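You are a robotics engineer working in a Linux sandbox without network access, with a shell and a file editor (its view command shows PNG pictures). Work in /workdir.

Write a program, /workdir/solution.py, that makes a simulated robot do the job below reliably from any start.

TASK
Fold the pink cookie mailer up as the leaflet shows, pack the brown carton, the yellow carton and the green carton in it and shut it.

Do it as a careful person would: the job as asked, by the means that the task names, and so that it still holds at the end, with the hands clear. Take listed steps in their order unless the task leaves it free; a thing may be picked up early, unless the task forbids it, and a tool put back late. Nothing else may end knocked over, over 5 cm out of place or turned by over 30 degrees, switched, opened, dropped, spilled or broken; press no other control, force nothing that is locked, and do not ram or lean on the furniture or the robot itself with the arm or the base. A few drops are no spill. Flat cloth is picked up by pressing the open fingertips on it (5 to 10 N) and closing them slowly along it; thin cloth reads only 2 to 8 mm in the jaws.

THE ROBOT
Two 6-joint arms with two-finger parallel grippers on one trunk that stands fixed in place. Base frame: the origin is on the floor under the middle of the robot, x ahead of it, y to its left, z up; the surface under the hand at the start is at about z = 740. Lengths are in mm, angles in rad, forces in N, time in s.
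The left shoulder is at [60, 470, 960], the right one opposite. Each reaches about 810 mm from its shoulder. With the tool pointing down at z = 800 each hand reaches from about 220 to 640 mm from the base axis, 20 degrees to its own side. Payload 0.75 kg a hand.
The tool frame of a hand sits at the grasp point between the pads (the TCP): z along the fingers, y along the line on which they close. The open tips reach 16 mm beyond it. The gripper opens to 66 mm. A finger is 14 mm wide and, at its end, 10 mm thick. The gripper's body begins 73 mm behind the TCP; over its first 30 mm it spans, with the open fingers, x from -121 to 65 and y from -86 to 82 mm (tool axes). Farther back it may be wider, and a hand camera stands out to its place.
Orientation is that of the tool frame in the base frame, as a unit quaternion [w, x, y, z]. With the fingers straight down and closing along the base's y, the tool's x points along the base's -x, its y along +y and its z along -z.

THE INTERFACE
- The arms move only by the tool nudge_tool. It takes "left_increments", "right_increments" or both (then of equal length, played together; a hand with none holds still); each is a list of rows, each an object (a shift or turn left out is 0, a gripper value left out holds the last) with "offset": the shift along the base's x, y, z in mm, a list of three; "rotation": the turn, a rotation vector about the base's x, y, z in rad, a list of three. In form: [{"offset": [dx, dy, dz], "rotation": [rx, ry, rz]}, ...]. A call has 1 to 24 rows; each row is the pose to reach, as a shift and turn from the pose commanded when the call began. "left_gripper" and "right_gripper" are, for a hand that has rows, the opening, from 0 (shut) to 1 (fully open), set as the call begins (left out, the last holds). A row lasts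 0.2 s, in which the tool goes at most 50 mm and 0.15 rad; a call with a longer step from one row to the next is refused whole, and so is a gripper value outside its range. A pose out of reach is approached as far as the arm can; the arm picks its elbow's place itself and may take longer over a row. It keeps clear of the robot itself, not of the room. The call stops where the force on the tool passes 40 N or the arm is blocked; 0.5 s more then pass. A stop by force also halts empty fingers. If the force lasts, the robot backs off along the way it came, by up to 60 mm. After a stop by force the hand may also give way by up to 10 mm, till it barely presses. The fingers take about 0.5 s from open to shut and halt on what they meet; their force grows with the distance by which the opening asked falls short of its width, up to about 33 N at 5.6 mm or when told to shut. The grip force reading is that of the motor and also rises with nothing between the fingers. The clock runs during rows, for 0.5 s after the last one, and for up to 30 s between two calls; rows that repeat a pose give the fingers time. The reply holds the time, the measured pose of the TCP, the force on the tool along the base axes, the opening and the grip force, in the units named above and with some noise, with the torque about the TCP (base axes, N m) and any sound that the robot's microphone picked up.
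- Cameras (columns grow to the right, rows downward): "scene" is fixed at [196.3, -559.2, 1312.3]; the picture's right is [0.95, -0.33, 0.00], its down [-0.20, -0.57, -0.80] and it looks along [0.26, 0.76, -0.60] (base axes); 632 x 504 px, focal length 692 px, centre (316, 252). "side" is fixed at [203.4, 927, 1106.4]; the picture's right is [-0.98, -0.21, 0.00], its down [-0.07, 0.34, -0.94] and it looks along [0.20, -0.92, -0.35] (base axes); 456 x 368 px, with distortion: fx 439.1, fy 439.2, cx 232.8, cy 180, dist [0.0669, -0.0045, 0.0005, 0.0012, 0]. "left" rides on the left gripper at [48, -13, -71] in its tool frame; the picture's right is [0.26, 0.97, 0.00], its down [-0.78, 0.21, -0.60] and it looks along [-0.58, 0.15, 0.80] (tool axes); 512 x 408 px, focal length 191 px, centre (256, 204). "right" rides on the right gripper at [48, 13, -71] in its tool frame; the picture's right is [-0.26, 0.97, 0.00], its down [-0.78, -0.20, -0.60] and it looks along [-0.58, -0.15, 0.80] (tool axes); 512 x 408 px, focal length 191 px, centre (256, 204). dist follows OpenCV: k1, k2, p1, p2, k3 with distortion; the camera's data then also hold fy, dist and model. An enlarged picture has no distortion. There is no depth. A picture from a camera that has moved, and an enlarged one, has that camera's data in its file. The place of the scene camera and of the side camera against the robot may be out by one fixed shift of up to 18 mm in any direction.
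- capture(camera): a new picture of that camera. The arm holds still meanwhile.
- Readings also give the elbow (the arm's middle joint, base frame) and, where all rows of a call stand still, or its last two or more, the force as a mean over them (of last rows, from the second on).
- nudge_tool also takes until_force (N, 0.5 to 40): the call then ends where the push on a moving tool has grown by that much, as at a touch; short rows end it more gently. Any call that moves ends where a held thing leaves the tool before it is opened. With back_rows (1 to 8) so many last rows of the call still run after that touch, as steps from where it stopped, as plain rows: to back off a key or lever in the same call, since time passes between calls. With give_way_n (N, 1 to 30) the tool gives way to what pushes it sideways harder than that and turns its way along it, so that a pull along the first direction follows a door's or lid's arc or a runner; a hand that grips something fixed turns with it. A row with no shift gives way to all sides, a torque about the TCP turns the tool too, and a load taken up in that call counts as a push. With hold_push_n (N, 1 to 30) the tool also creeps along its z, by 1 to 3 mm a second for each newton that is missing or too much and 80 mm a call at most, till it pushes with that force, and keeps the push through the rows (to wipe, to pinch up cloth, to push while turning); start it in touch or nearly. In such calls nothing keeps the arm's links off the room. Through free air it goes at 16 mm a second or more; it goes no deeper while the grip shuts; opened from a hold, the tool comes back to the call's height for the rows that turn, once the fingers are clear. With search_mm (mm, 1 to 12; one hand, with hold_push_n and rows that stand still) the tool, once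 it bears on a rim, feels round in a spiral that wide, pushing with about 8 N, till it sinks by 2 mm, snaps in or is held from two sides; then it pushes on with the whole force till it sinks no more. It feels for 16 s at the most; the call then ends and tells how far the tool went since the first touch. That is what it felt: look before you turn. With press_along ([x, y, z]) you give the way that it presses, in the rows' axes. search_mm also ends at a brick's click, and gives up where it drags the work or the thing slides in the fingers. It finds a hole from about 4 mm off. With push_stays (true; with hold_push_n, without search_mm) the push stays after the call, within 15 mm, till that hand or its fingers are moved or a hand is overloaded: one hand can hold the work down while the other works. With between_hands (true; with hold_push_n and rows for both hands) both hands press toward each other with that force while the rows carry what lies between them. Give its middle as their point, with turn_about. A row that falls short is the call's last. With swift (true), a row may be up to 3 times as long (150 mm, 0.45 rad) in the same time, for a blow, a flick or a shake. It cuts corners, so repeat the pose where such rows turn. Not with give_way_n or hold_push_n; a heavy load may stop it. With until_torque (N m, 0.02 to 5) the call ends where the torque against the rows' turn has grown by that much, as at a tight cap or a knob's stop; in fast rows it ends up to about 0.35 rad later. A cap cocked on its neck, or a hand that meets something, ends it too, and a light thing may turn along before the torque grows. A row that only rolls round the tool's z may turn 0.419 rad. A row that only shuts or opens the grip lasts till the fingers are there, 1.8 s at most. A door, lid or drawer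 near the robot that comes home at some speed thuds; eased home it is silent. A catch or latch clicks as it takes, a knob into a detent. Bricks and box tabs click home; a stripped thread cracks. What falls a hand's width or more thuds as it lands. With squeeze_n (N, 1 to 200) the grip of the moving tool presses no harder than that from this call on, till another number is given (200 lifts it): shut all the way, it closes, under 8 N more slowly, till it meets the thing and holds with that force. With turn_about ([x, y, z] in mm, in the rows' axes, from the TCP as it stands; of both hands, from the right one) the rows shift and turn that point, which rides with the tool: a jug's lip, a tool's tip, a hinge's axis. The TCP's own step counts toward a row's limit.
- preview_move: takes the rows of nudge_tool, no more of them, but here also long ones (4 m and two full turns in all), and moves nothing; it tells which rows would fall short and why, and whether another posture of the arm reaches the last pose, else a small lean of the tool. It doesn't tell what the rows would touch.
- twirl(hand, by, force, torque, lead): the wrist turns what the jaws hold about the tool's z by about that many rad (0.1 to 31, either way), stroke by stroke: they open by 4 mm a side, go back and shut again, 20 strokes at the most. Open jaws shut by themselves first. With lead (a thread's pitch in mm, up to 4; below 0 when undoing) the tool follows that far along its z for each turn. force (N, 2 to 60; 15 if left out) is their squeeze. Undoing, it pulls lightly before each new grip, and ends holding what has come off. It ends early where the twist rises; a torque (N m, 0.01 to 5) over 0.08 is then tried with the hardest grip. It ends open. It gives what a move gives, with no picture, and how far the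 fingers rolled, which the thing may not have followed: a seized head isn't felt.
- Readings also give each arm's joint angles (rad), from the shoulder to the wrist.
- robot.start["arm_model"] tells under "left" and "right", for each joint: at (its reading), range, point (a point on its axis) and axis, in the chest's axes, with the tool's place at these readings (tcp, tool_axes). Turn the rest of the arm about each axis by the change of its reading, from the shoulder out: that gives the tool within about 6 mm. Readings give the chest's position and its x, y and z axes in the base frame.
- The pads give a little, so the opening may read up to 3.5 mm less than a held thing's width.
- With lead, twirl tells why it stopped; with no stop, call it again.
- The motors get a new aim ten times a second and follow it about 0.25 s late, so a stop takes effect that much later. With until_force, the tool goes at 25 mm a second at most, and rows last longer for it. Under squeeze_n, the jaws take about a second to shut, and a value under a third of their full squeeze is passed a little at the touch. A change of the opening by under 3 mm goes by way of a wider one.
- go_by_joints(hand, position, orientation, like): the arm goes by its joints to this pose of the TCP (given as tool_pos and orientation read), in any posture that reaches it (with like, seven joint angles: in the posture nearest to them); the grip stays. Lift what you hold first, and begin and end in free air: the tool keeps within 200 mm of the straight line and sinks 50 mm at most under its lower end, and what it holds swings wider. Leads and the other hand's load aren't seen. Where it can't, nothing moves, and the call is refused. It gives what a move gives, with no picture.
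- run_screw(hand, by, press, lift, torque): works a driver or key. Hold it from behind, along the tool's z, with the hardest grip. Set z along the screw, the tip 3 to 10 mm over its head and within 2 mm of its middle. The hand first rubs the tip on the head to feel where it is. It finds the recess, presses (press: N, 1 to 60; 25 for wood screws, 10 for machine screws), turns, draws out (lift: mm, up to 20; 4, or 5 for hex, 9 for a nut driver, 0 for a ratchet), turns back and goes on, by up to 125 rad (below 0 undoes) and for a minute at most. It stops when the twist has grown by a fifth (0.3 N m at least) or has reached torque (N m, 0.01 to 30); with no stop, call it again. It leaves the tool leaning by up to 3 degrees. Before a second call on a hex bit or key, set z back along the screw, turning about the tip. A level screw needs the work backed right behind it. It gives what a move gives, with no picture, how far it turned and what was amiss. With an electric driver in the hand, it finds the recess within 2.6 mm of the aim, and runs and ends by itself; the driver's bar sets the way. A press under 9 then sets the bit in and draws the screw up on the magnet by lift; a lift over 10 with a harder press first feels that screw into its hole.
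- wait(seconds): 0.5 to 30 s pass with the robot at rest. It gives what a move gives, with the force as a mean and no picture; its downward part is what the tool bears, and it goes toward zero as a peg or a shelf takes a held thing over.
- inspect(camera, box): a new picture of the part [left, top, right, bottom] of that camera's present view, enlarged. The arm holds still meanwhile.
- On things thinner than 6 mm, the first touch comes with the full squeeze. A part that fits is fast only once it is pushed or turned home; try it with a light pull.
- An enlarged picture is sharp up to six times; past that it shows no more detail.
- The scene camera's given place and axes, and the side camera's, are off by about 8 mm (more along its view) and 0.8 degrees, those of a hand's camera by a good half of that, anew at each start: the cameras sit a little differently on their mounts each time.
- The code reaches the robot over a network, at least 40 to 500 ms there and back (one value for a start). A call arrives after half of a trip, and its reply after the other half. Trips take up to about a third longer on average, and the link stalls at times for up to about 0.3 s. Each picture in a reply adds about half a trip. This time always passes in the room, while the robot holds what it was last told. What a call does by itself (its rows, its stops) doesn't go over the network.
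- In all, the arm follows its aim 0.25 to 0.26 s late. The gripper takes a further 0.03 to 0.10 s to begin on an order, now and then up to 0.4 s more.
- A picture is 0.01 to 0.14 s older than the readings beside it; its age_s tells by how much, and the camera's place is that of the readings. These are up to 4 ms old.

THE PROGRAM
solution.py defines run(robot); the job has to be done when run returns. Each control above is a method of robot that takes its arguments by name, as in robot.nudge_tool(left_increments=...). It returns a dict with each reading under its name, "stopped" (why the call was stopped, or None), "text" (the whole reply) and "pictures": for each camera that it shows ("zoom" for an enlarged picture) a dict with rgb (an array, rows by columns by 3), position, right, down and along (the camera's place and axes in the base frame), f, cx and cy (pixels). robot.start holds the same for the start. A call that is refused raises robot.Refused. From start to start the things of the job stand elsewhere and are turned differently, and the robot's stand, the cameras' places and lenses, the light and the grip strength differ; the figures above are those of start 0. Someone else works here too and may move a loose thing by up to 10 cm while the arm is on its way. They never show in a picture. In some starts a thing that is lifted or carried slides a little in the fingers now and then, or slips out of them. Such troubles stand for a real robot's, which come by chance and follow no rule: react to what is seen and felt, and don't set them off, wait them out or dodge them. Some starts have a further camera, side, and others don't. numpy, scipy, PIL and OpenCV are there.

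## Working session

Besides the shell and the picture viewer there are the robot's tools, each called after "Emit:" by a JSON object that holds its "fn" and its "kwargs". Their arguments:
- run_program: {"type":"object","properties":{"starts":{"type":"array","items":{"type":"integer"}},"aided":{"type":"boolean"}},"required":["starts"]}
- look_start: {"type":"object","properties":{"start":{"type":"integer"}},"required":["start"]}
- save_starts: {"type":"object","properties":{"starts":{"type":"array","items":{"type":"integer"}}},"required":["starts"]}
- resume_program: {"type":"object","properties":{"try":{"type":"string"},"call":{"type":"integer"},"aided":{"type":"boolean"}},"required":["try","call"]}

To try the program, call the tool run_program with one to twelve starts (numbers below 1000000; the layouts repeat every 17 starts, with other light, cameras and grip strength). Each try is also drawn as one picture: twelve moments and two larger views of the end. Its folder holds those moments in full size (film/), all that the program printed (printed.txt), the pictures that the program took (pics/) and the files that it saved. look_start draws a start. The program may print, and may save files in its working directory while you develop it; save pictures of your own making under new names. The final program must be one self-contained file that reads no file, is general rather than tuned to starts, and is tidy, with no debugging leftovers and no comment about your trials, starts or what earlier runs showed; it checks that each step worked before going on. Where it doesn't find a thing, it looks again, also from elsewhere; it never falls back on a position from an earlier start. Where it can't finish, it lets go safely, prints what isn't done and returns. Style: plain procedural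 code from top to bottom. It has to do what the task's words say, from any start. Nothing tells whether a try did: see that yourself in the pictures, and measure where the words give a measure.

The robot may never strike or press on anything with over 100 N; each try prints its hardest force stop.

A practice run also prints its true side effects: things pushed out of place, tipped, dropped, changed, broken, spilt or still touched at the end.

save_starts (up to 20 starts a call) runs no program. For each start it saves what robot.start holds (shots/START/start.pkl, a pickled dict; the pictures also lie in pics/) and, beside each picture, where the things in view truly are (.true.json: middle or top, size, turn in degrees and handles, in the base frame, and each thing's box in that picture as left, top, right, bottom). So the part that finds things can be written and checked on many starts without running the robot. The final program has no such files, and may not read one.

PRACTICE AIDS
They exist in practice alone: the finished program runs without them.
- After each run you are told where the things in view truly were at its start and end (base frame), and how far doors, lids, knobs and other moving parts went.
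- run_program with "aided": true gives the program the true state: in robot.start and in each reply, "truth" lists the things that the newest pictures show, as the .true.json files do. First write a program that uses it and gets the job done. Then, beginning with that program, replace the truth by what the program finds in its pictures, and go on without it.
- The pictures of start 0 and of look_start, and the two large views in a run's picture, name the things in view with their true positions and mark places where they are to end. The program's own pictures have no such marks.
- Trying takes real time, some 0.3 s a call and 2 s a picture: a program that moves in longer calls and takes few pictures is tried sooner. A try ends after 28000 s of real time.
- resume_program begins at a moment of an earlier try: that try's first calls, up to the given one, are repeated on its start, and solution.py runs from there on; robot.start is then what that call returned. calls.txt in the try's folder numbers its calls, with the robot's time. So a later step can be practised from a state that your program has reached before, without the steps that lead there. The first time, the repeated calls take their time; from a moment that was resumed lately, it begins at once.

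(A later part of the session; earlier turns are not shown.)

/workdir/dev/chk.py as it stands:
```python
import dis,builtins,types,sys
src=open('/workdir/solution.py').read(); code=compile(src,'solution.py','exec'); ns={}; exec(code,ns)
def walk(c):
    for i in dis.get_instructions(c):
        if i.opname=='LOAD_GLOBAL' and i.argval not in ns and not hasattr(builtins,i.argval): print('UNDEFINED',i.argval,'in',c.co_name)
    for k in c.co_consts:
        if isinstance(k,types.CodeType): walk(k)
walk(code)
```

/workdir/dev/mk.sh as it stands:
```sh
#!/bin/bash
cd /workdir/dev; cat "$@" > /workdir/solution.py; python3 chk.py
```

```bash
cd /workdir; ls; wc -l f/*.py; cat mk.sh
```

```text
__pycache__
dev
f
f_105
f_111
mk.sh
pics
runs
shots
solution.py
start0
sub.py
v
   141 f/dev.py
   400 f/p1_arms.py
   166 f/p2_model.py
   336 f/p3_calib.py
   300 f/p4_look.py
   145 f/p4_mcartons.py
   452 f/p5_fold.py
   172 f/p6_pack.py
   205 f/p7_shut.py
    92 f/p8_run.py
  2409 total
#!/bin/bash
# mk.sh [VISION=0/1] [RESUME path or -] [STOP step]   ;  mk.sh final
cd /workdir; cat f/p?_*.py > solution.py
if [ "$1" != final ]; then
  R=None; [ -n "$2" ] && [ "$2" != - ] && R="'/workdir/runs/$2'"
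  echo -e "\nVISION, RESUME, STOP = ${1:-0}, $R, '$3'" >> solution.py; cat f/dev.py >> solution.py
fi
python3 dev/chk.py
```

```bash
cd /workdir; cat f/p1_arms.py f/p2_model.py
```

```text
"""Folds the pink cookie mailer, packs the three cartons in it and shuts it.

The program looks at the mailer, takes the next step that it still needs, and looks again.

Lengths are in mm, forces in N, angles in degrees and joint angles in rad. The mailer's frame
stands on the table under the middle of its floor: u toward the lid, v to the left, z up.
A waypoint is (place of the TCP, tool axes, force to exert), all in the base frame.
"""
import collections
import itertools
import math
import re
from types import SimpleNamespace

import cv2
import numpy as np
from scipy.optimize import least_squares
from scipy.spatial.transform import Rotation

HANDS = ("left", "right")
SIDE = {"left": 1, "right": -1}
OTHER = {"left": "right", "right": "left"}
TABLE = 740.0
OPEN = 66.0
UP = np.array([0.0, 0.0, 1.0])
ZERO = np.zeros(3)
TIP = np.array([0.0, 0.0, 14.0])
FINGERS_DOWN = np.diag([-1.0, 1.0, -1.0])

job = SimpleNamespace()
arms = {hand: SimpleNamespace() for hand in HANDS}


class Trouble(Exception):
    """A step can't go on as planned."""


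def need(ok, why):
    if not ok:
        raise Trouble(why)


# ---------------------------------------------------------------- geometry

def vec(*values):
    return np.array(values, float)


def norm(v):
    return float(np.linalg.norm(v))


def sin(angle):
    return math.sin(math.radians(angle))


def cos(angle):
    return math.cos(math.radians(angle))


def wrap(angle, period=360):
    return (angle + period / 2) % period - period / 2


def rotation(v):
    x, y, z = v
    angle = math.sqrt(x * x + y * y + z * z) + 1e-12
    k = np.array([[0, -z, y], [z, 0, -x], [-y, x, 0]]) / angle
    return np.eye(3) + math.sin(angle) * k + (1 - math.cos(angle)) * k @ k


def rotvec(axes):
    return Rotation.from_matrix(axes).as_rotvec()


def rx(angle):
    return rotation([math.radians(angle), 0, 0])


def ry(angle):
    return rotation([0, math.radians(angle), 0])


def rz(angle):
    return rotation([0, 0, math.radians(angle)])


def tool_axes(hand, back, out, roll):
    """Fingers down, rolled, then the wrist leant out to its own side and back from the robot."""
    return ry(back) @ rx(-SIDE[hand] * out) @ rz(SIDE[hand] * roll) @ FINGERS_DOWN


def tip_corner(axes, toward):
    """The corner of the shut fingertips that leads in a direction, in tool axes."""
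    x, y, _ = toward @ axes
    return vec(7 * np.sign(x) * (abs(x) > 0.03), 9.7 * np.sign(y) * (abs(y) > 0.03), 14)


# ---------------------------------------------------------------- the arms

JOINTS = [0, 1, 3, 4, 5, 6]
FRICTION = vec(3.2, 8.3, 7.3, 3.5, 4.3, 3) * 1e-3    # rad by which a joint trails its command
SAG = vec(0, 3.1, 2.6, 14, 9, 0) * 1e-3              # rad per N m of the arm's own weight
GIVE = vec(8, 3.5, 3.5, 8, 6.5, 15) * 1e-6           # rad per N mm of outer load
MASSES = vec(0.8, 0.35, 0.4, 0.12, 0.55)


def chain(hand, q):
    """The TCP, the tool axes, and each joint's axis and point, at these joint angles."""
    at, axes, points, tcp, tool = arms[hand].model
    turn, shift = np.eye(3), job.chest
    joint_axes, joint_points = [], []
    for angle, axis, point in zip(q - at, axes, points):
        joint_axes.append(turn @ axis)
        joint_points.append(turn @ point + shift)
        step = rotation(axis * angle)
        shift = shift + turn @ (point - step @ point)
        turn = turn @ step
    return turn @ tcp + shift, turn @ tool, np.array(joint_axes), np.array(joint_points)


def jacobian(hand, q):
    place, axes, joint_axes, points = chain(hand, q)
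    return place, axes, np.vstack([np.cross(joint_axes, place - points).T, joint_axes.T])


def slack(hand, q):
    """How far a command has to lead the joints: against weight, and either way against friction."""
    place, axes, joint_axes, points = chain(hand, q)
    centres = np.vstack([(points[1:4] + points[2:5]) / 2, points[5], place + axes @ vec(-12, 0, -115)])
    torque = np.zeros(6)
    for j in range(1, 6):
        lever = centres[j - 1:] - points[j]
        moment = joint_axes[j, 0] * lever[:, 1] - joint_axes[j, 1] * lever[:, 0]
        torque[j] = moment @ MASSES[j - 1:] * 9.81e-3
    return SAG * torque, FRICTION + vec(0, 1.6e-3 * abs(torque[1]), 0, 0, 0, 0)


def true_pose(hand, q, fix=None):
    """Where the tool truly is. fix: offsets of the joints, the camera's mount and the shoulder."""
    fix = arms[hand].fix if fix is None else fix
    place, axes = chain(hand, q + fix[:6])[:2]
    return place + fix[12:], axes


def joints_for(hand, place, axes, q):
    """The joint readings, near q, at which the tool truly has this pose."""
    fix = arms[hand].fix
    q = q + fix[:6]
    for _ in range(40):
        now, now_axes, jac = jacobian(hand, q)
        error = np.r_[place - fix[12:] - now, 200 * rotvec(axes @ now_axes.T)]
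        if norm(error) < 0.02:
            break
        jac[3:] *= 200
        step = np.linalg.solve(jac.T @ jac + 10 * np.eye(6), jac.T @ error)
        q = q + step * min(1, 0.4 / np.abs(step).max())
        q[2] = max(q[2], 0.12)
    return q - fix[:6]


def posture(hand, place, axes):
    """Joint readings for a pose, elbow bent and wrist not flipped; None if it is out of reach."""
    arm = arms[hand]
    x, y, _ = place - job.chest - arm.model[2][0]
    heading = -SIDE[hand] * math.atan2(y, x)
    upright = vec(heading, 0.3, 1.5, 0, 1.35, heading)
    for seed in (arm.q, None):
        seed = joints_for(hand, place, FINGERS_DOWN, upright) if seed is None else seed
        q = joints_for(hand, place, axes, seed)
        if q[4] < 0:
            flipped = q * vec(1, 1, 1, 1, -1, 1) + vec(0, 0, 0, math.pi, 0, math.pi)
            q = joints_for(hand, place, axes, flipped)
        q = wrap(q, 2 * math.pi)
        inside = (q > arm.limits[:, 0] + 0.05).all() and (q < arm.limits[:, 1] - 0.03).all()
        if inside and q[2] > 0.25 and q[4] > 0 and norm(true_pose(hand, q)[0] - place) < 0.2:
            return q
    return None


def read_joints(hand):
    return np.array(job.reading[hand + "_joint angles"])[JOINTS]


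def read_pose(hand):
    w, x, y, z = job.reading[hand + "_orientation"]
    return np.array(job.reading[hand + "_tool_pos"], float), Rotation.from_quat([x, y, z, w]).as_matrix()


def measured(hand):
    return true_pose(hand, read_joints(hand))


def width(hand):
    return job.reading[hand + "_grip_width"]


def call(control, **arguments):
    try:
        reply = getattr(job.robot, control)(**arguments)
    except job.robot.Refused as refusal:
        raise Trouble(f"{control} was refused: {refusal}")
    if "left_tool_pos" in reply:
        job.reading = reply
        job.clicks += "click" in reply["text"]
    return reply


def take_up_from_here():
    """Goes on from the poses that the hands stand in; what they are commanded to is no longer known well."""
    for hand, arm in arms.items():
        arm.q, arm.aim = read_joints(hand), (*measured(hand), ZERO)
        arm.lead, arm.bend, arm.lost = np.zeros(6), np.zeros(6), True


def regain(hand):
    """A move by the joints to where the hand is makes its command known again."""
    arm = arms[hand]
    q = arm.q + slack(hand, arm.q)[0]
    place, axes = chain(hand, q)[:2]
    x, y, z, w = Rotation.from_matrix(axes).as_quat()
    try:
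        call("go_by_joints", hand=hand, position=place.tolist(), orientation=[w, x, y, z],
             like=np.insert(q, 2, 0).tolist())
        arm.sent, arm.offset, arm.lost = (place, axes), UP.copy(), False
    except Trouble as trouble:
        print(trouble)


def set_up(robot):
    job.robot, job.reading, job.clicks = robot, robot.start, 0
    job.chest = np.array(robot.start["chest position"], float)
    job.cameras = dict(robot.start["pictures"])
    for hand, arm in arms.items():
        model = robot.start["arm_model"][hand]
        axes = np.array(model["axis"])[JOINTS]
        left, _, right = np.linalg.svd(np.array(model["tool_axes"]).T)
        arm.model = (np.array(model["at"])[JOINTS], axes / np.linalg.norm(axes, axis=1)[:, None],
                     np.array(model["point"])[JOINTS], np.array(model["tcp"]), left @ right)
        arm.limits = np.array(model["range"])[JOINTS]
        place, tool = read_pose(hand)
        camera = job.cameras[hand]
        arm.mount = (tool.T @ (camera["position"] - place), camera_axes(camera) @ tool)
        arm.sent, arm.fix, arm.offset, arm.opening = (place, tool), np.zeros(15), UP.copy(), OPEN
    take_up_from_here()
    for arm in arms.values():
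        arm.lost = False


# ---------------------------------------------------------------- moving

def line(start, end, step=30, count=None, turn=0.12):
    """Waypoints from one to another, the first left out."""
    (p0, a0, f0), (p1, a1, f1) = start, end
    spin = rotvec(a1 @ a0.T)
    length = norm(p1 - p0) + 0.7 * norm(f1 - f0)
    count = count or max(1, math.ceil(length / step), math.ceil(norm(spin) / turn))
    return [(p0 + (p1 - p0) * k, rotation(spin * k) @ a0, f0 + (f1 - f0) * k)
            for k in np.arange(1, count + 1) / count]


def through(hand, waypoints, step):
    path, last = [], arms[hand].aim
    for waypoint in waypoints if isinstance(waypoints, list) else [waypoints]:
        path += line(last, waypoint, step)
        last = waypoint
    return path


def commands(hand, path):
    """Poses to command so that the soft arm follows a path, and whether it ends with a slow move."""
    arm, poses = arms[hand], []
    bent, travel = arm.q + arm.bend, np.zeros(6)
    for place, axes, force in path:
        arm.q = joints_for(hand, place + arm.offset, axes, arm.q)
        arm.bend = GIVE * (jacobian(hand, arm.q)[2].T @ np.r_[force, np.cross(axes @ TIP, force)])
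        step = arm.q + arm.bend - bent
        bent = bent + step
        arm.lead = np.clip(arm.lead + step / 0.0015, -1, 1)
        sag, friction = slack(hand, arm.q)
        command = np.clip(bent + sag + friction * arm.lead, *(arm.limits + (0.015, -0.015)).T)
        poses.append((*chain(hand, command)[:2], ZERO))
        travel = np.where(travel * step >= 0, travel + step, step)
        if norm(place - arm.aim[0]) > 0.5:
            arm.heading = (place - arm.aim[0]) / norm(place - arm.aim[0])
        arm.aim = place, axes, force
    return poses, np.abs(step).max() < 0.02 and (np.abs(travel[:3]) > 0.002).any()


def send(rows, grips, options):
    """Plays rows of commanded poses in calls of the length allowed; returns why it stopped, if it did."""
    for first in range(0, max(map(len, rows.values())), 24):
        arguments = dict(options)
        for hand, poses in rows.items():
            place, axes = arms[hand].sent
            arguments[hand + "_increments"] = [
                {"offset": (p - place).tolist(), "rotation": rotvec(a @ axes.T).tolist()}
                for p, a, _ in poses[first:first + 24]]
            if hand in grips:
                arguments[hand + "_gripper"] = grips[hand] / OPEN
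        reply = call("nudge_tool", **arguments)
        if reply["stopped"]:
            for hand, arm in arms.items():
                arm.sent = read_pose(hand)
            return reply["stopped"]
        short = re.search(r"\w+ hand out of reach.*?row (\d+)", reply["text"])
        for hand, poses in rows.items():
            arms[hand].sent = poses[first:first + (int(short[1]) if short else 24)][-1][:2]
        if short:
            return short[0]
    return None


def play(paths, grips=None, free=False, again=True, **options):
    """Moves the hands along their paths together. free: they touch nothing, so what is missed is learnt."""
    grips = grips or {}
    count = max(map(len, paths.values()))
    paths = {hand: path + [path[-1]] * (count - len(path)) for hand, path in paths.items()}
    plans = {hand: commands(hand, path) for hand, path in paths.items()}
    rows = {hand: [(*arms[hand].sent, ZERO)] for hand in paths}
    for i in range(count):
        parts = max(len(line(rows[hand][-1], plans[hand][0][i], 48, turn=0.145)) for hand in paths)
        for hand in paths:
            rows[hand] += line(rows[hand][-1], plans[hand][0][i], count=parts)
    for hand, opening in grips.items():
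        arms[hand].opening = opening
    stopped = send({hand: poses[1:] for hand, poses in rows.items()}, grips, options)
    if stopped:
        rest = {hand: paths.get(hand, [arms[hand].aim]) for hand in HANDS}
        take_up_from_here()
        need(again and "left the tool" in stopped and not job.carrying, stopped)
        misses = [sum(norm(paths[hand][i][0] - measured(hand)[0]) for hand in paths) for i in range(count)]
        done = int(np.argmin(misses))
        rest = {hand: path[min(done, len(path) - 1):] + path[-1:] for hand, path in rest.items()}
        return play(rest, grips, False, False, **options)
    for hand, (_, slow) in plans.items():
        arm = arms[hand]
        if free and not arm.aim[2].any():
            miss = arm.aim[0] - measured(hand)[0]
            arm.lost |= norm(miss) > 14
            arm.offset = np.clip(arm.offset + 0.5 * slow * np.clip(miss, -4, 4), -12, 12)
    return job.reading


def move(hand, waypoints, step=30, grip=None, **options):
    return play({hand: through(hand, waypoints, step)}, {} if grip is None else {hand: grip}, **options)


def move_both(waypoints, step, **options):
    return play({hand: through(hand, waypoints[hand], step) for hand in HANDS}, **options)


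def set_grip(hand, opening, **options):
    return play({hand: [arms[hand].aim]}, {hand: opening}, **options)


def swing(goals, grips=None):
    """Takes hands through free air to their goals, all joints turning evenly."""
    paths = {}
    for hand, goal in goals.items():
        if arms[hand].lost:
            regain(hand)
        start, end = arms[hand].q, posture(hand, *goal[:2])
        need(end is not None, f"the {hand} hand can't reach {np.round(goal[0])}")
        probe = [(*true_pose(hand, start + (end - start) * k), ZERO) for k in np.linspace(0, 1, 7)]
        pace = max(max(norm(b[0] - a[0]) / 44, norm(rotvec(b[1] @ a[1].T)) / 0.13)
                   for a, b in zip(probe, probe[1:]))
        count = max(1, math.ceil(6 * pace), math.ceil(np.abs(end - start).max() / 0.16))
        paths[hand] = [(*true_pose(hand, start + (end - start) * k), ZERO)
                       for k in np.arange(1, count + 1) / count]
    play(paths, grips, free=True)


def settle(hand):
    """Comes up to the aim again from the same side, with the command corrected, till the tool is on it."""
    arm = arms[hand]
    place, axes, _ = arm.aim
    for _ in range(2):
        miss = place - measured(hand)[0]
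        if norm(miss) < 1.6:
            break
        arm.offset = np.clip(arm.offset + 0.8 * miss, -14, 14)
        play({hand: [(place - back * arm.heading, axes, ZERO) for back in (8, 8, 4, 1.5, 0)]})


def dwell(seconds):
    """A crease that is held bent for a while springs back less."""
    call("wait", seconds=seconds)


def shifted(waypoint, u=0, v=0, z=0, back=0):
    """A waypoint without force, shifted along the mailer's axes and back along the fingers."""
    place, axes, _ = waypoint
    return place + job.axes @ vec(u, v, z) - back * axes[:, 2], axes, ZERO


def pressing(waypoint, force):
    return waypoint[0], waypoint[1], -force * UP


# ---------------------------------------------------------------- the mailer and the cartons

CARD = 2.7
CARTON = vec(72, 40, 28)
COLOURS = ("brown", "yellow", "green")


def build_panels():
    """name -> (parent, point on the crease, the crease's axis, outline), in the flat blank."""
    def mirrored(points):
        return points + [(u, -v) for u, v in points[::-1]]

    panels = {
        "floor": (None, None, None, mirrored([(-51.4, 93.2), (51.4, 93.2)])),
        "front": ("floor", (-51.4, 0), (0, 1),
                  mirrored([(-51.4, 90), (-108.8, 90), (-108.8, 10.5), (-101, 7.5), (-98, 0)])),
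        "back": ("floor", (51.4, 0), (0, -1), mirrored([(51.4, 90), (109.4, 90)])),
        "lid": ("back", (109.4, 0), (0, -1), mirrored([(109.4, 82.6), (201.3, 82.6), (201.4, 84), (208.8, 84)])),
        "tuck": ("lid", (208.8, 0), (0, -1), mirrored(
            [(208.8, 78.4), (237, 78.4), (244.8, 77.2), (253.8, 71.2), (257.7, 65.2), (259.6, 56.8)])),
    }
    ear = [(54.3, 90), (54.3, 133.3), (58.2, 137.2), (90.9, 137.2), (105.3, 111.7), (106.8, 90)]
    wing = [(111.6, 82.6), (113.7, 93.7), (119.7, 104.2), (130.2, 114.7), (141.6, 123.7), (153.3, 131.2),
            (183.9, 131.2), (201.3, 84), (201.3, 82.6)]
    outer = [(-51.4, 93.2), (-52.5, 99.7), (-52.5, 151.6), (52.5, 151.6), (52.5, 99.7), (51.4, 93.2)]
    top = [(-48.3, 151.6), (-48, 158.3), (48, 158.3), (48.3, 151.6)]
    inner = [(-48, 158.3), (-45, 213.3), (-9, 213.3), (-7.5, 216.3), (7.5, 216.3), (9, 213.3), (45, 213.3),
             (48, 158.3)]
    for side, s in SIDE.items():
        for name, parent, crease, outline in (
                ("front ear", "front", 90, [(-u, v) for u, v in ear]), ("back ear", "back", 90, ear),
                ("wing", "lid", 82.2, wing), ("outer", "floor", 93.2, outer),
                ("top", side + " outer", 151.4, top), ("inner", side + " top", 158.3, inner)):
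            panels[f"{side} {name}"] = (parent, (0, s * crease), (s, 0), [(u, s * v) for u, v in outline])
    return panels


PANELS = build_panels()


def panel_frames(angles):
    """name -> (turn, shift) that takes a panel from the flat blank to its folded place."""
    frames = {"floor": (np.eye(3), ZERO)}
    for name, (parent, point, axis, _) in PANELS.items():
        if parent:
            turn, shift = frames[parent]
            pivot = vec(*point, CARD / 2)
            fold = rotation(vec(*axis, 0) * math.radians(angles[name]))
            frames[name] = (turn @ fold, shift + turn @ (pivot - fold @ pivot))
    return frames


def panel_edges(step):
    """Points along the panels' outlines: panel, place, outward normal, and "crease", "slit" or "rim"."""
    outlines = {name: np.array(panel[3], np.float32) for name, panel in PANELS.items()}

    def on_card(point):
        return any(cv2.pointPolygonTest(o, tuple(map(float, point)), False) >= 0 for o in outlines.values())

    found = []
    for name, outline in outlines.items():
        for a, b in zip(outline, np.roll(outline, -1, 0)):
            length = norm(b - a)
            if length < 5:
                continue
            normal = vec(b[1] - a[1], a[0] - b[0]) / length
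            if cv2.pointPolygonTest(outline, tuple(map(float, (a + b) / 2 + 0.3 * normal)), False) > 0:
                normal = -normal
            count = max(1, int(length / step))
            for point in a + np.outer((np.arange(count) + 0.5) / count, b - a):
                kind = "crease" if on_card(point + normal) else "slit" if on_card(point + 5 * normal) else "rim"
                found.append((name, vec(*point, CARD), vec(*normal, 0), kind))
    return found


RIM = np.array([point for _, point, _, kind in panel_edges(5) if kind == "rim"])
RIM_NORMALS = np.array([normal for _, _, normal, kind in panel_edges(5) if kind == "rim"])


def set_frame(x, y, yaw):
    job.origin, job.yaw, job.axes = vec(x, y, TABLE), yaw, rz(yaw)


def frame():
    return vec(*job.origin[:2], job.yaw)


def to_base(points):
    return np.asarray(points, float) @ job.axes.T + job.origin


def to_mailer(points):
    return (points - job.origin) @ job.axes


def spot(target, axes, point=TIP, force=ZERO):
    """The waypoint that puts a point of the tool on a target; the rest is in the mailer's frame."""
    axes = job.axes @ axes
    return to_base(target) - axes @ point, axes, job.axes @ force


def where(hand, point=TIP):
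    """Where a point of the tool is, in the mailer's frame."""
    place, axes = measured(hand)
    return to_mailer(place + axes @ point)


# ---------------------------------------------------------------- the hand's bulk

def hand_blocks(hand, opening):
    """The hand as blocks (low corner, high corner) in tool axes; the fingers come first."""
    blocks = []
    for z0, z1, x0, x1, thick in ((0, 14, -9, 8, 9.7), (-15, 0, -15, 11, 13), (-32, -15, -22, 15, 19),
                                  (-57, -32, -30, 27, 27), (-73, -57, -22, 20, 27)):
        blocks.append(((x0, opening / 2, z0), (x1, opening / 2 + thick, z1)))
        blocks.append(((x0, -opening / 2 - thick, z0), (x1, -opening / 2, z1)))
    y = -13 * SIDE[hand]
    return np.array(blocks + [
        ((-24, -82, -97), (20, 82, -73)), ((-42, -82, -101), (32, 82, -95)), ((20, y - 13, -93), (65, y + 13, -68)),
        ((-121, -23, -138), (-68, 23, -93)), ((-70, -20, -136), (-40, 20, -112)),
        ((-44, -24, -132), (16, 24, -86)), ((-32, -32, -235), (32, 32, -130))], float)


def block_edges(low, high, step=9):
    """Points along the edges of a block."""
    ticks = [np.linspace(a, b, max(2, math.ceil((b - a) / step) + 1)) for a, b in zip(low, high)]
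    points = np.stack(np.meshgrid(*ticks), -1).reshape(-1, 3)
    return points[((points == low) | (points == high)).sum(1) >= 2]


def gap_to_blocks(points, blocks):
    """Distance from each point to each block; below 0 inside."""
    over = np.maximum(blocks[:, 0] - points[:, None], points[:, None] - blocks[:, 1])
    return np.linalg.norm(np.maximum(over, 0), axis=2) + np.minimum(over.max(2), 0)


STAND = np.array([[(-200, -560, 775), (187, 560, 848)]], float)


CARTON_EDGES = block_edges(-CARTON / 2, CARTON / 2)


def hand_points(hand, opening):
    return np.vstack([block_edges(*block, 20) for block in hand_blocks(hand, opening)])


def room(hand, waypoint, opening, obstacles):
    """The least gap between a hand at a waypoint and the robot's stand or any of the given points."""
    place, axes, _ = waypoint
    to_stand = gap_to_blocks(hand_points(hand, opening) @ axes.T + place, STAND).min()
    return min(to_stand, gap_to_blocks((obstacles - place) @ axes, hand_blocks(hand, opening)).min())


def mailer_points():
    """Points along the outlines of all panels, in the base frame."""
    points = []
    for name, (turn, shift) in panel_frames(job.angles).items():
        outline = np.c_[PANELS[name][3], np.full(len(PANELS[name][3]), CARD / 2)]
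        for a, b in zip(outline, np.roll(outline, -1, 0)):
            points.append(np.linspace(a, b, math.ceil(norm(b - a) / 10), endpoint=False) @ turn.T + shift)
    return to_base(np.vstack(points))


def carton_points(pose):
    """Points along the edges of a carton that lies at (x, y, yaw) on the table."""
    return CARTON_EDGES @ rz(pose[2]).T + vec(*pose[:2], TABLE + CARTON[2] / 2)
```

```bash
cd /workdir; cat f/p3_calib.py
```

```text
# ---------------------------------------------------------------- pictures

def camera_axes(camera):
    return np.array([camera["right"], camera["down"], camera["along"]])


def placed(camera, position, axes):
    return dict(camera, position=position, right=axes[0], down=axes[1], along=axes[2])


def hand_camera(hand, q, camera, fix):
    """A hand's camera at its true place for these joint readings."""
    place, axes = true_pose(hand, q, fix)
    position, mount = arms[hand].mount
    return placed(camera, place + axes @ (position + fix[6:9]), mount @ rotation(fix[9:12]).T @ axes.T)


def project(camera, points):
    local = (points - camera["position"]) @ camera_axes(camera).T
    depth = np.maximum(local[..., 2:], 1e-3)
    return local[..., :2] / depth * camera["f"] + (camera["cx"], camera["cy"])


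def in_view(camera, pixels, margin=3):
    rows, columns = camera["rgb"].shape[:2]
    return (pixels > margin).all(-1) & (pixels < (columns - margin, rows - margin)).all(-1)


def sample(image, pixels):
    """The image's values at pixel places, interpolated."""
    grid = np.clip(pixels.reshape(-1, pixels.shape[-2], 2) - 0.5, -1, 5000).astype(np.float32)
    values = cv2.remap(image, grid, None, cv2.INTER_LINEAR, borderMode=cv2.BORDER_REPLICATE)
    return values.reshape(pixels.shape[:-1] + image.shape[2:])


def camera_now(name):
    if name in HANDS:
        return hand_camera(name, read_joints(name), job.cameras[name], arms[name].fix)
    return job.cameras[name]


def picture(name, points=None):
    """A new picture, enlarged around the points if any are given; None if they aren't in view."""
    camera = camera_now(name)
    if points is None:
        reply = call("capture", camera=name)
    else:
        size = np.array(camera["rgb"].shape[1::-1])
        pixels = project(camera, points)
        low, high = np.clip(pixels.min(0), 0, size), np.clip(pixels.max(0), 0, size)
        if (high - low).min() < 12:
            return None
        half = size * np.clip(((high - low) / size).max(), 1 / 6, 1) / 2
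        middle = np.clip((low + high) / 2, half, size - half)
        reply = call("inspect", camera=name, box=[int(x) for x in (*(middle - half), *(middle + half))])
    shot = next(iter(reply["pictures"].values()))
    camera = camera_now(name)
    return dict(placed(shot, camera["position"], camera_axes(camera)), name=name)


def pinkness(rgb):
    smooth = cv2.GaussianBlur(rgb.astype(np.float32), (0, 0), 0.7)
    return (smooth[..., 0] + smooth[..., 2] - 2 * smooth[..., 1]) / (smooth.sum(2) + 150)


def robot_mask(view):
    """1 where the dark robot hides the room, else 0."""
    pink, grey = pinkness(view["rgb"]), view["rgb"].astype(np.float32).mean(2)
    level = 0.45 * np.median(grey[pink > 0.06]) if (pink > 0.06).any() else 60
    dark = cv2.morphologyEx((grey < level).astype(np.uint8), cv2.MORPH_OPEN, np.ones((9, 9)))
    return cv2.dilate(dark, np.ones((5, 5))).astype(np.float32)


def edge_normals(view, points, along, outward):
    """Where edge points lie in a picture, and the edges' outward normals there."""
    pixels = project(view, points)
    tangent = project(view, points + 0.5 * along) - pixels
    normals = np.stack([tangent[:, 1], -tangent[:, 0]], 1)
    normals *= np.sign((normals * (project(view, points + 0.5 * outward) - pixels)).sum(1))[:, None]
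    return pixels, normals / (np.linalg.norm(normals, axis=1)[:, None] + 1e-9)


def strongest_fall(image, pixels, normals, span):
    """The steepest fall of an image along each normal: its place, its height and the value before it."""
    steps = np.arange(-span - 1.5, span + 1.51, 0.25)
    values = sample(image, pixels[:, None] + normals[:, None] * steps[:, None])
    fall = values[:, :-12] - values[:, 12:]
    rows, best = np.arange(len(fall)), fall.argmax(1)
    near = np.abs(np.arange(fall.shape[1]) - best[:, None]) < 8
    weight = np.clip(fall - 0.7 * fall[rows, best][:, None], 0, None) * near
    offset = (weight * steps[6:-6]).sum(1) / (weight.sum(1) + 1e-9)
    return pixels + normals * offset[:, None], fall[rows, best], values[rows, best]


# ---------------------------------------------------------------- finding the flat blank

def table_grid(step):
    xs, ys = np.arange(-60, 860, step), np.arange(-560, 700, step)
    return np.stack([*np.meshgrid(xs, ys), np.full((len(ys), len(xs)), TABLE)], -1)


def search_blank(views):
    """The pose at which the blank's shape best covers the pink on the table, and the share that fits."""
    step, half = 5, 58
    grid = table_grid(step)
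    evidence = np.zeros(grid.shape[:2], np.float32)
    for view in views:
        signs = np.where(robot_mask(view) > 0, 0, np.where(pinkness(view["rgb"]) > 0.035, 1, -1))
        pixels = project(view, grid)
        evidence += sample(signs.astype(np.float32), pixels) * in_view(view, pixels)
    evidence = cv2.copyMakeBorder(np.clip(evidence, -1, 1), *[half] * 4, cv2.BORDER_CONSTANT)
    best = (-1, None)
    for yaw in range(-180, 180, 4):
        shape = np.zeros((2 * half + 1,) * 2, np.uint8)
        for panel in PANELS.values():
            outline = np.array(panel[3]) @ rz(yaw)[:2, :2].T / step + half
            cv2.fillPoly(shape, [np.round(outline).astype(np.int32)], 1)
        template = 2.0 * shape - cv2.dilate(shape, np.ones((9, 9)))
        scores = cv2.matchTemplate(evidence, template.astype(np.float32), cv2.TM_CCORR)
        _, score, _, (column, row) = cv2.minMaxLoc(scores)
        best = max(best, (score / np.abs(template).sum(), (*grid[row, column, :2], yaw)))
    return best[1], best[0]


def rim_hits(view, axes, origin, span):
    """The blank's rim in a picture: points of the rim, their normals and the pixels where they show."""
    if "pink" not in view:
        view.update(pink=pinkness(view["rgb"]), hidden=robot_mask(view))
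    pixels, normals = edge_normals(view, RIM @ axes.T + origin, np.cross(RIM_NORMALS, UP) @ axes.T,
                                   RIM_NORMALS @ axes.T)
    hits, fall, before = strongest_fall(view["pink"], pixels, normals, span)
    ok = in_view(view, pixels) & (fall > 0.025) & (before > 0.04) & (sample(view["hidden"], hits) < 0.5)
    return RIM[ok], normals[ok], hits[ok]


def fit_blank(view, doubt):
    """The flat blank's pose as a camera sees it that may be turned by doubt degrees; None if unseen."""
    signs = np.where(robot_mask(view) > 0, 0, np.where(pinkness(view["rgb"]) > 0.035, 1, -1))
    signs = cv2.GaussianBlur(signs.astype(np.float32), (0, 0), 2)
    ticks, eye = np.linspace(-doubt, doubt, 13), view["position"]
    tilts = np.radians([(a, b, c) for a in ticks for b in ticks for c in ticks[::2]]) @ camera_axes(view)
    turns = Rotation.from_rotvec(tilts).as_matrix()

    def seen(margin):
        points = to_base(RIM + margin * RIM_NORMALS)[::2]
        pixels = project(view, np.einsum("kij,nj->kni", turns, points - eye) + eye)
        return sample(signs, pixels) * in_view(view, pixels)

    best, most = None, 30
    for k in np.argsort(-np.minimum(seen(-6), -seen(8)).sum(1))[:3]:
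        axes, origin = turns[k] @ job.axes, turns[k] @ (job.origin - eye) + eye
        for span in (16, 10, 7, 5, 3, 2, 1.5):
            points, normals, hits = rim_hits(view, axes, origin, span)
            if len(points) < 20:
                break
            points = points @ axes.T + origin
            middle = points.mean(0)

            def misses(x):
                moved = (points - middle) @ rotation(x[3:] / 200).T + middle + x[:3]
                return np.r_[((project(view, moved) - hits) * normals).sum(1), 0.02 * x]

            fit = least_squares(misses, np.zeros(6), loss="cauchy", f_scale=max(0.4, span / 5))
            turn = rotation(fit.x[3:] / 200)
            axes, origin = turn @ axes, turn @ (origin - middle) + middle + fit.x[:3]
        else:
            good = (np.abs(fit.fun[:-6]) < 0.7).sum()
            if good > most:
                best, most = (axes, origin), good
    return best


# ---------------------------------------------------------------- calibration

CALIBRATION_POSES = [(0, 0, 0), (40, 10, 40), (15, -30, 85), (-20, 10, 60), (10, -40, 0), (45, -15, -40),
                     (15, 15, -85), (-15, -25, -50)]
FIX_SPREAD = vec(0.015, 0.015, 0.015, 0.05, 0.05, 0.08, 5, 5, 5, 0.01, 0.01, 0.01, 1, 1, 1.5)


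def finger_hits(hand, view):
    """The edges of the open fingertips in the hand's own picture, as rim_hits gives them."""
    points, along, outward = [], [], []
    for s in (1, -1):
        half = width(hand) / 2
        a, b, c = vec(4.9, s * (half + 1.2), 15), vec(4.9, s * half, 15), vec(-4.9, s * half, 15)
        for start, end in ((a + vec(2.24, s * 4.97, -11), a), (b, c), (c, c + vec(-6.37, s * 1.68, -16))):
            for k in np.linspace(0.08, 0.92, 10):
                points.append(start + (end - start) * k)
                along.append((end - start) / norm(end - start))
                outward.append(points[-1] - vec(0, s * (half + 3.5), 6))
    points, along, outward = map(np.array, (points, along, outward))
    place, axes = measured(hand)
    dark = -cv2.GaussianBlur(view["rgb"].astype(np.float32).mean(2), (0, 0), 0.7)
    scale = view["f"] / 190

    def edges(shift):
        return edge_normals(view, points @ axes.T + place + shift, along @ axes.T, outward @ axes.T)

    def contrast(shift):
        pixels, normals = edges(shift)
        step = 2.2 * scale * normals
        return np.minimum(sample(dark, pixels - step) - sample(dark, pixels + step), 40).mean()

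    ticks = np.arange(-10, 10.1, 1.25)
    shift = max((vec(a, b, c) @ camera_axes(view) for a in ticks for b in ticks for c in (-6, 0, 6)), key=contrast)
    for span in (3, 1.5, 1, 1):
        pixels, normals = edges(shift)
        hits, fall, _ = strongest_fall(dark, pixels, normals, span * scale)
        ok = (fall > 12) & in_view(view, pixels)
        if ok.sum() < 8:
            break
        shift = least_squares(lambda x: ((edges(x)[0] - hits) * normals).sum(1)[ok] / scale, shift,
                              loss="cauchy", f_scale=0.3).x
    return points[ok], normals[ok] / scale, hits[ok]


def calibration_pose(hand, out, back, roll, chance):
    """A pose near that leaning from which the hand sees the blank and is well clear of everything."""
    s = SIDE[hand]
    bulk = hand_blocks(hand, OPEN).reshape(-1, 3)
    for tries in range(2000):
        jitter = chance.normal(size=3) * tries / 30
        axes = rx(-s * (out + jitter[0])) @ ry(back + jitter[1]) @ rz(s * roll + jitter[2]) @ FINGERS_DOWN
        place = job.origin + chance.uniform((-80, -80, 100), (100, 220, 140)) * vec(1, s, 1)
        x, _, z = (bulk @ axes.T + place).T
        if z.min() < TABLE + 60 or x.max() > 560 or ((x < 230) & (z < TABLE + 150)).any():
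            continue
        eye, ray = place + axes @ arms[hand].mount[0], axes @ vec(-0.3, 0.08 * s, 0.95)
        u, v, _ = to_mailer(eye + ray * (TABLE - eye[2]) / ray[2])
        if -50 < u < 150 and abs(v) < 130:
            q = posture(hand, place, axes)
            if q is not None and q[4] > 0.3:
                return place, axes, ZERO
    return None


def set_fixes(*fixes):
    for (hand, arm), fix in zip(arms.items(), fixes):
        arm.fix = fix
        arm.aim = (*true_pose(hand, arm.q), ZERO)


def fit_fixes(sights):
    """Fits both arms' offsets and the blank's pose to all sights; returns the share of each that fits."""
    start = np.r_[arms["left"].fix, arms["right"].fix, frame(), 0]

    def misses(x):
        found = []
        for hand, q, view, of_fingers, (points, normals, hits) in sights:
            fix = x[:15] if hand == "left" else x[15:30]
            place, axes = true_pose(hand, q, fix) if of_fingers else (vec(*x[30:32], TABLE + x[33]), rz(x[32]))
            pixels = project(hand_camera(hand, q, view, fix), points @ axes.T + place)
            found.append(((pixels - hits) * normals).sum(1) * (1 if of_fingers else 0.5))
        return found

    spread, centre = np.r_[FIX_SPREAD, FIX_SPREAD, 50, 50, 20, 2], np.r_[np.zeros(30), start[30:]]
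    x = least_squares(lambda x: np.concatenate([0.7 * (x - centre) / spread, *misses(x)]), start, loss="soft_l1",
                      f_scale=0.5, x_scale=np.r_[FIX_SPREAD, FIX_SPREAD, 10, 10, 1, 2], max_nfev=30).x
    set_fixes(*(x[:30].reshape(2, 15) - np.r_[np.zeros(14), x[33]]))
    set_frame(*x[30:33])
    return [np.mean(np.abs(miss) < 1.2) for miss in misses(x) if len(miss)]


def parked(hand):
    return vec(320, SIDE[hand] * 340, TABLE + 260), tool_axes(hand, 0, 0, -45), ZERO


def fixed_cameras():
    return [name for name in job.cameras if name not in HANDS]


def fixed_views_of_blank():
    views = [picture(name, to_base(RIM + 45 * RIM_NORMALS)) for name in fixed_cameras()]
    return [view for view in views if view]


def find_blank():
    """Finds the flat blank roughly, with the fixed cameras or else from above with the hands."""
    swing({hand: parked(hand) for hand in HANDS})
    views = [picture("scene")]
    pose, share = search_blank(views)
    for y in (130, 300, -50):
        if share > 0.55:
            break
        hand = "left" if y > 0 else "right"
        swing({hand: (vec(370, y, TABLE + 300), FINGERS_DOWN, ZERO), OTHER[hand]: parked(OTHER[hand])})
        pose, share = max((pose, share), search_blank([picture("scene")]), search_blank([picture(hand)]),
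                          key=lambda found: found[1])
    need(share > 0.3, "the flat mailer isn't to be seen")
    set_frame(*pose)


def gather_sights(hand):
    """What a hand's camera sees of the flat blank and of its own fingers, from many leanings."""
    chance, sights = np.random.default_rng(1), []

    def sight():
        view = picture(hand)
        pose = fit_blank(view, 9)
        if pose:
            sights.append((hand, read_joints(hand), view, False, rim_hits(view, *pose, 1.5)))
        return view

    swing({hand: viewpoint(hand), OTHER[hand]: parked(OTHER[hand])})
    sight()
    for i, leaning in enumerate(CALIBRATION_POSES):
        pose = calibration_pose(hand, *leaning, chance)
        if pose:
            swing({hand: pose})
            view = sight()
            if i % 4 == 0:
                sights.append((hand, read_joints(hand), view, True, finger_hits(hand, view)))
    place, axes = measured(hand)
    view = picture(hand, vec((0, -55, 15), (0, 55, 15), (-25, 0, 0), (25, 0, 0)) @ axes.T + place)
    sights.append((hand, read_joints(hand), view, True, finger_hits(hand, view)))
    move(hand, shifted(arms[hand].aim, z=80), free=True)
    need(sum(not of_fingers for _, _, _, of_fingers, _ in sights) >= 4, f"the {hand} camera saw too little")
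    return sights


def calibrate():
    """Learns where fingers and cameras truly are, from how they see the flat blank."""
    set_fixes(np.zeros(15), np.zeros(15))
    find_blank()
    sights = gather_sights("left") + gather_sights("right")
    swing({hand: parked(hand) for hand in HANDS})
    need(np.mean(np.array(fit_fixes(sights)) > 0.6) > 0.8, "the pictures of the flat mailer don't agree")
    job.trusted = list(HANDS)
    for view in fixed_views_of_blank():
        pose = fit_blank(view, 3)
        if pose:
            turn = job.axes @ pose[0].T
            position = turn @ (view["position"] - pose[1]) + job.origin
            if norm(position - view["position"]) < 70:
                job.cameras[view["name"]] = placed(job.cameras[view["name"]], position, camera_axes(view) @ turn.T)
                job.trusted.append(view["name"])
```

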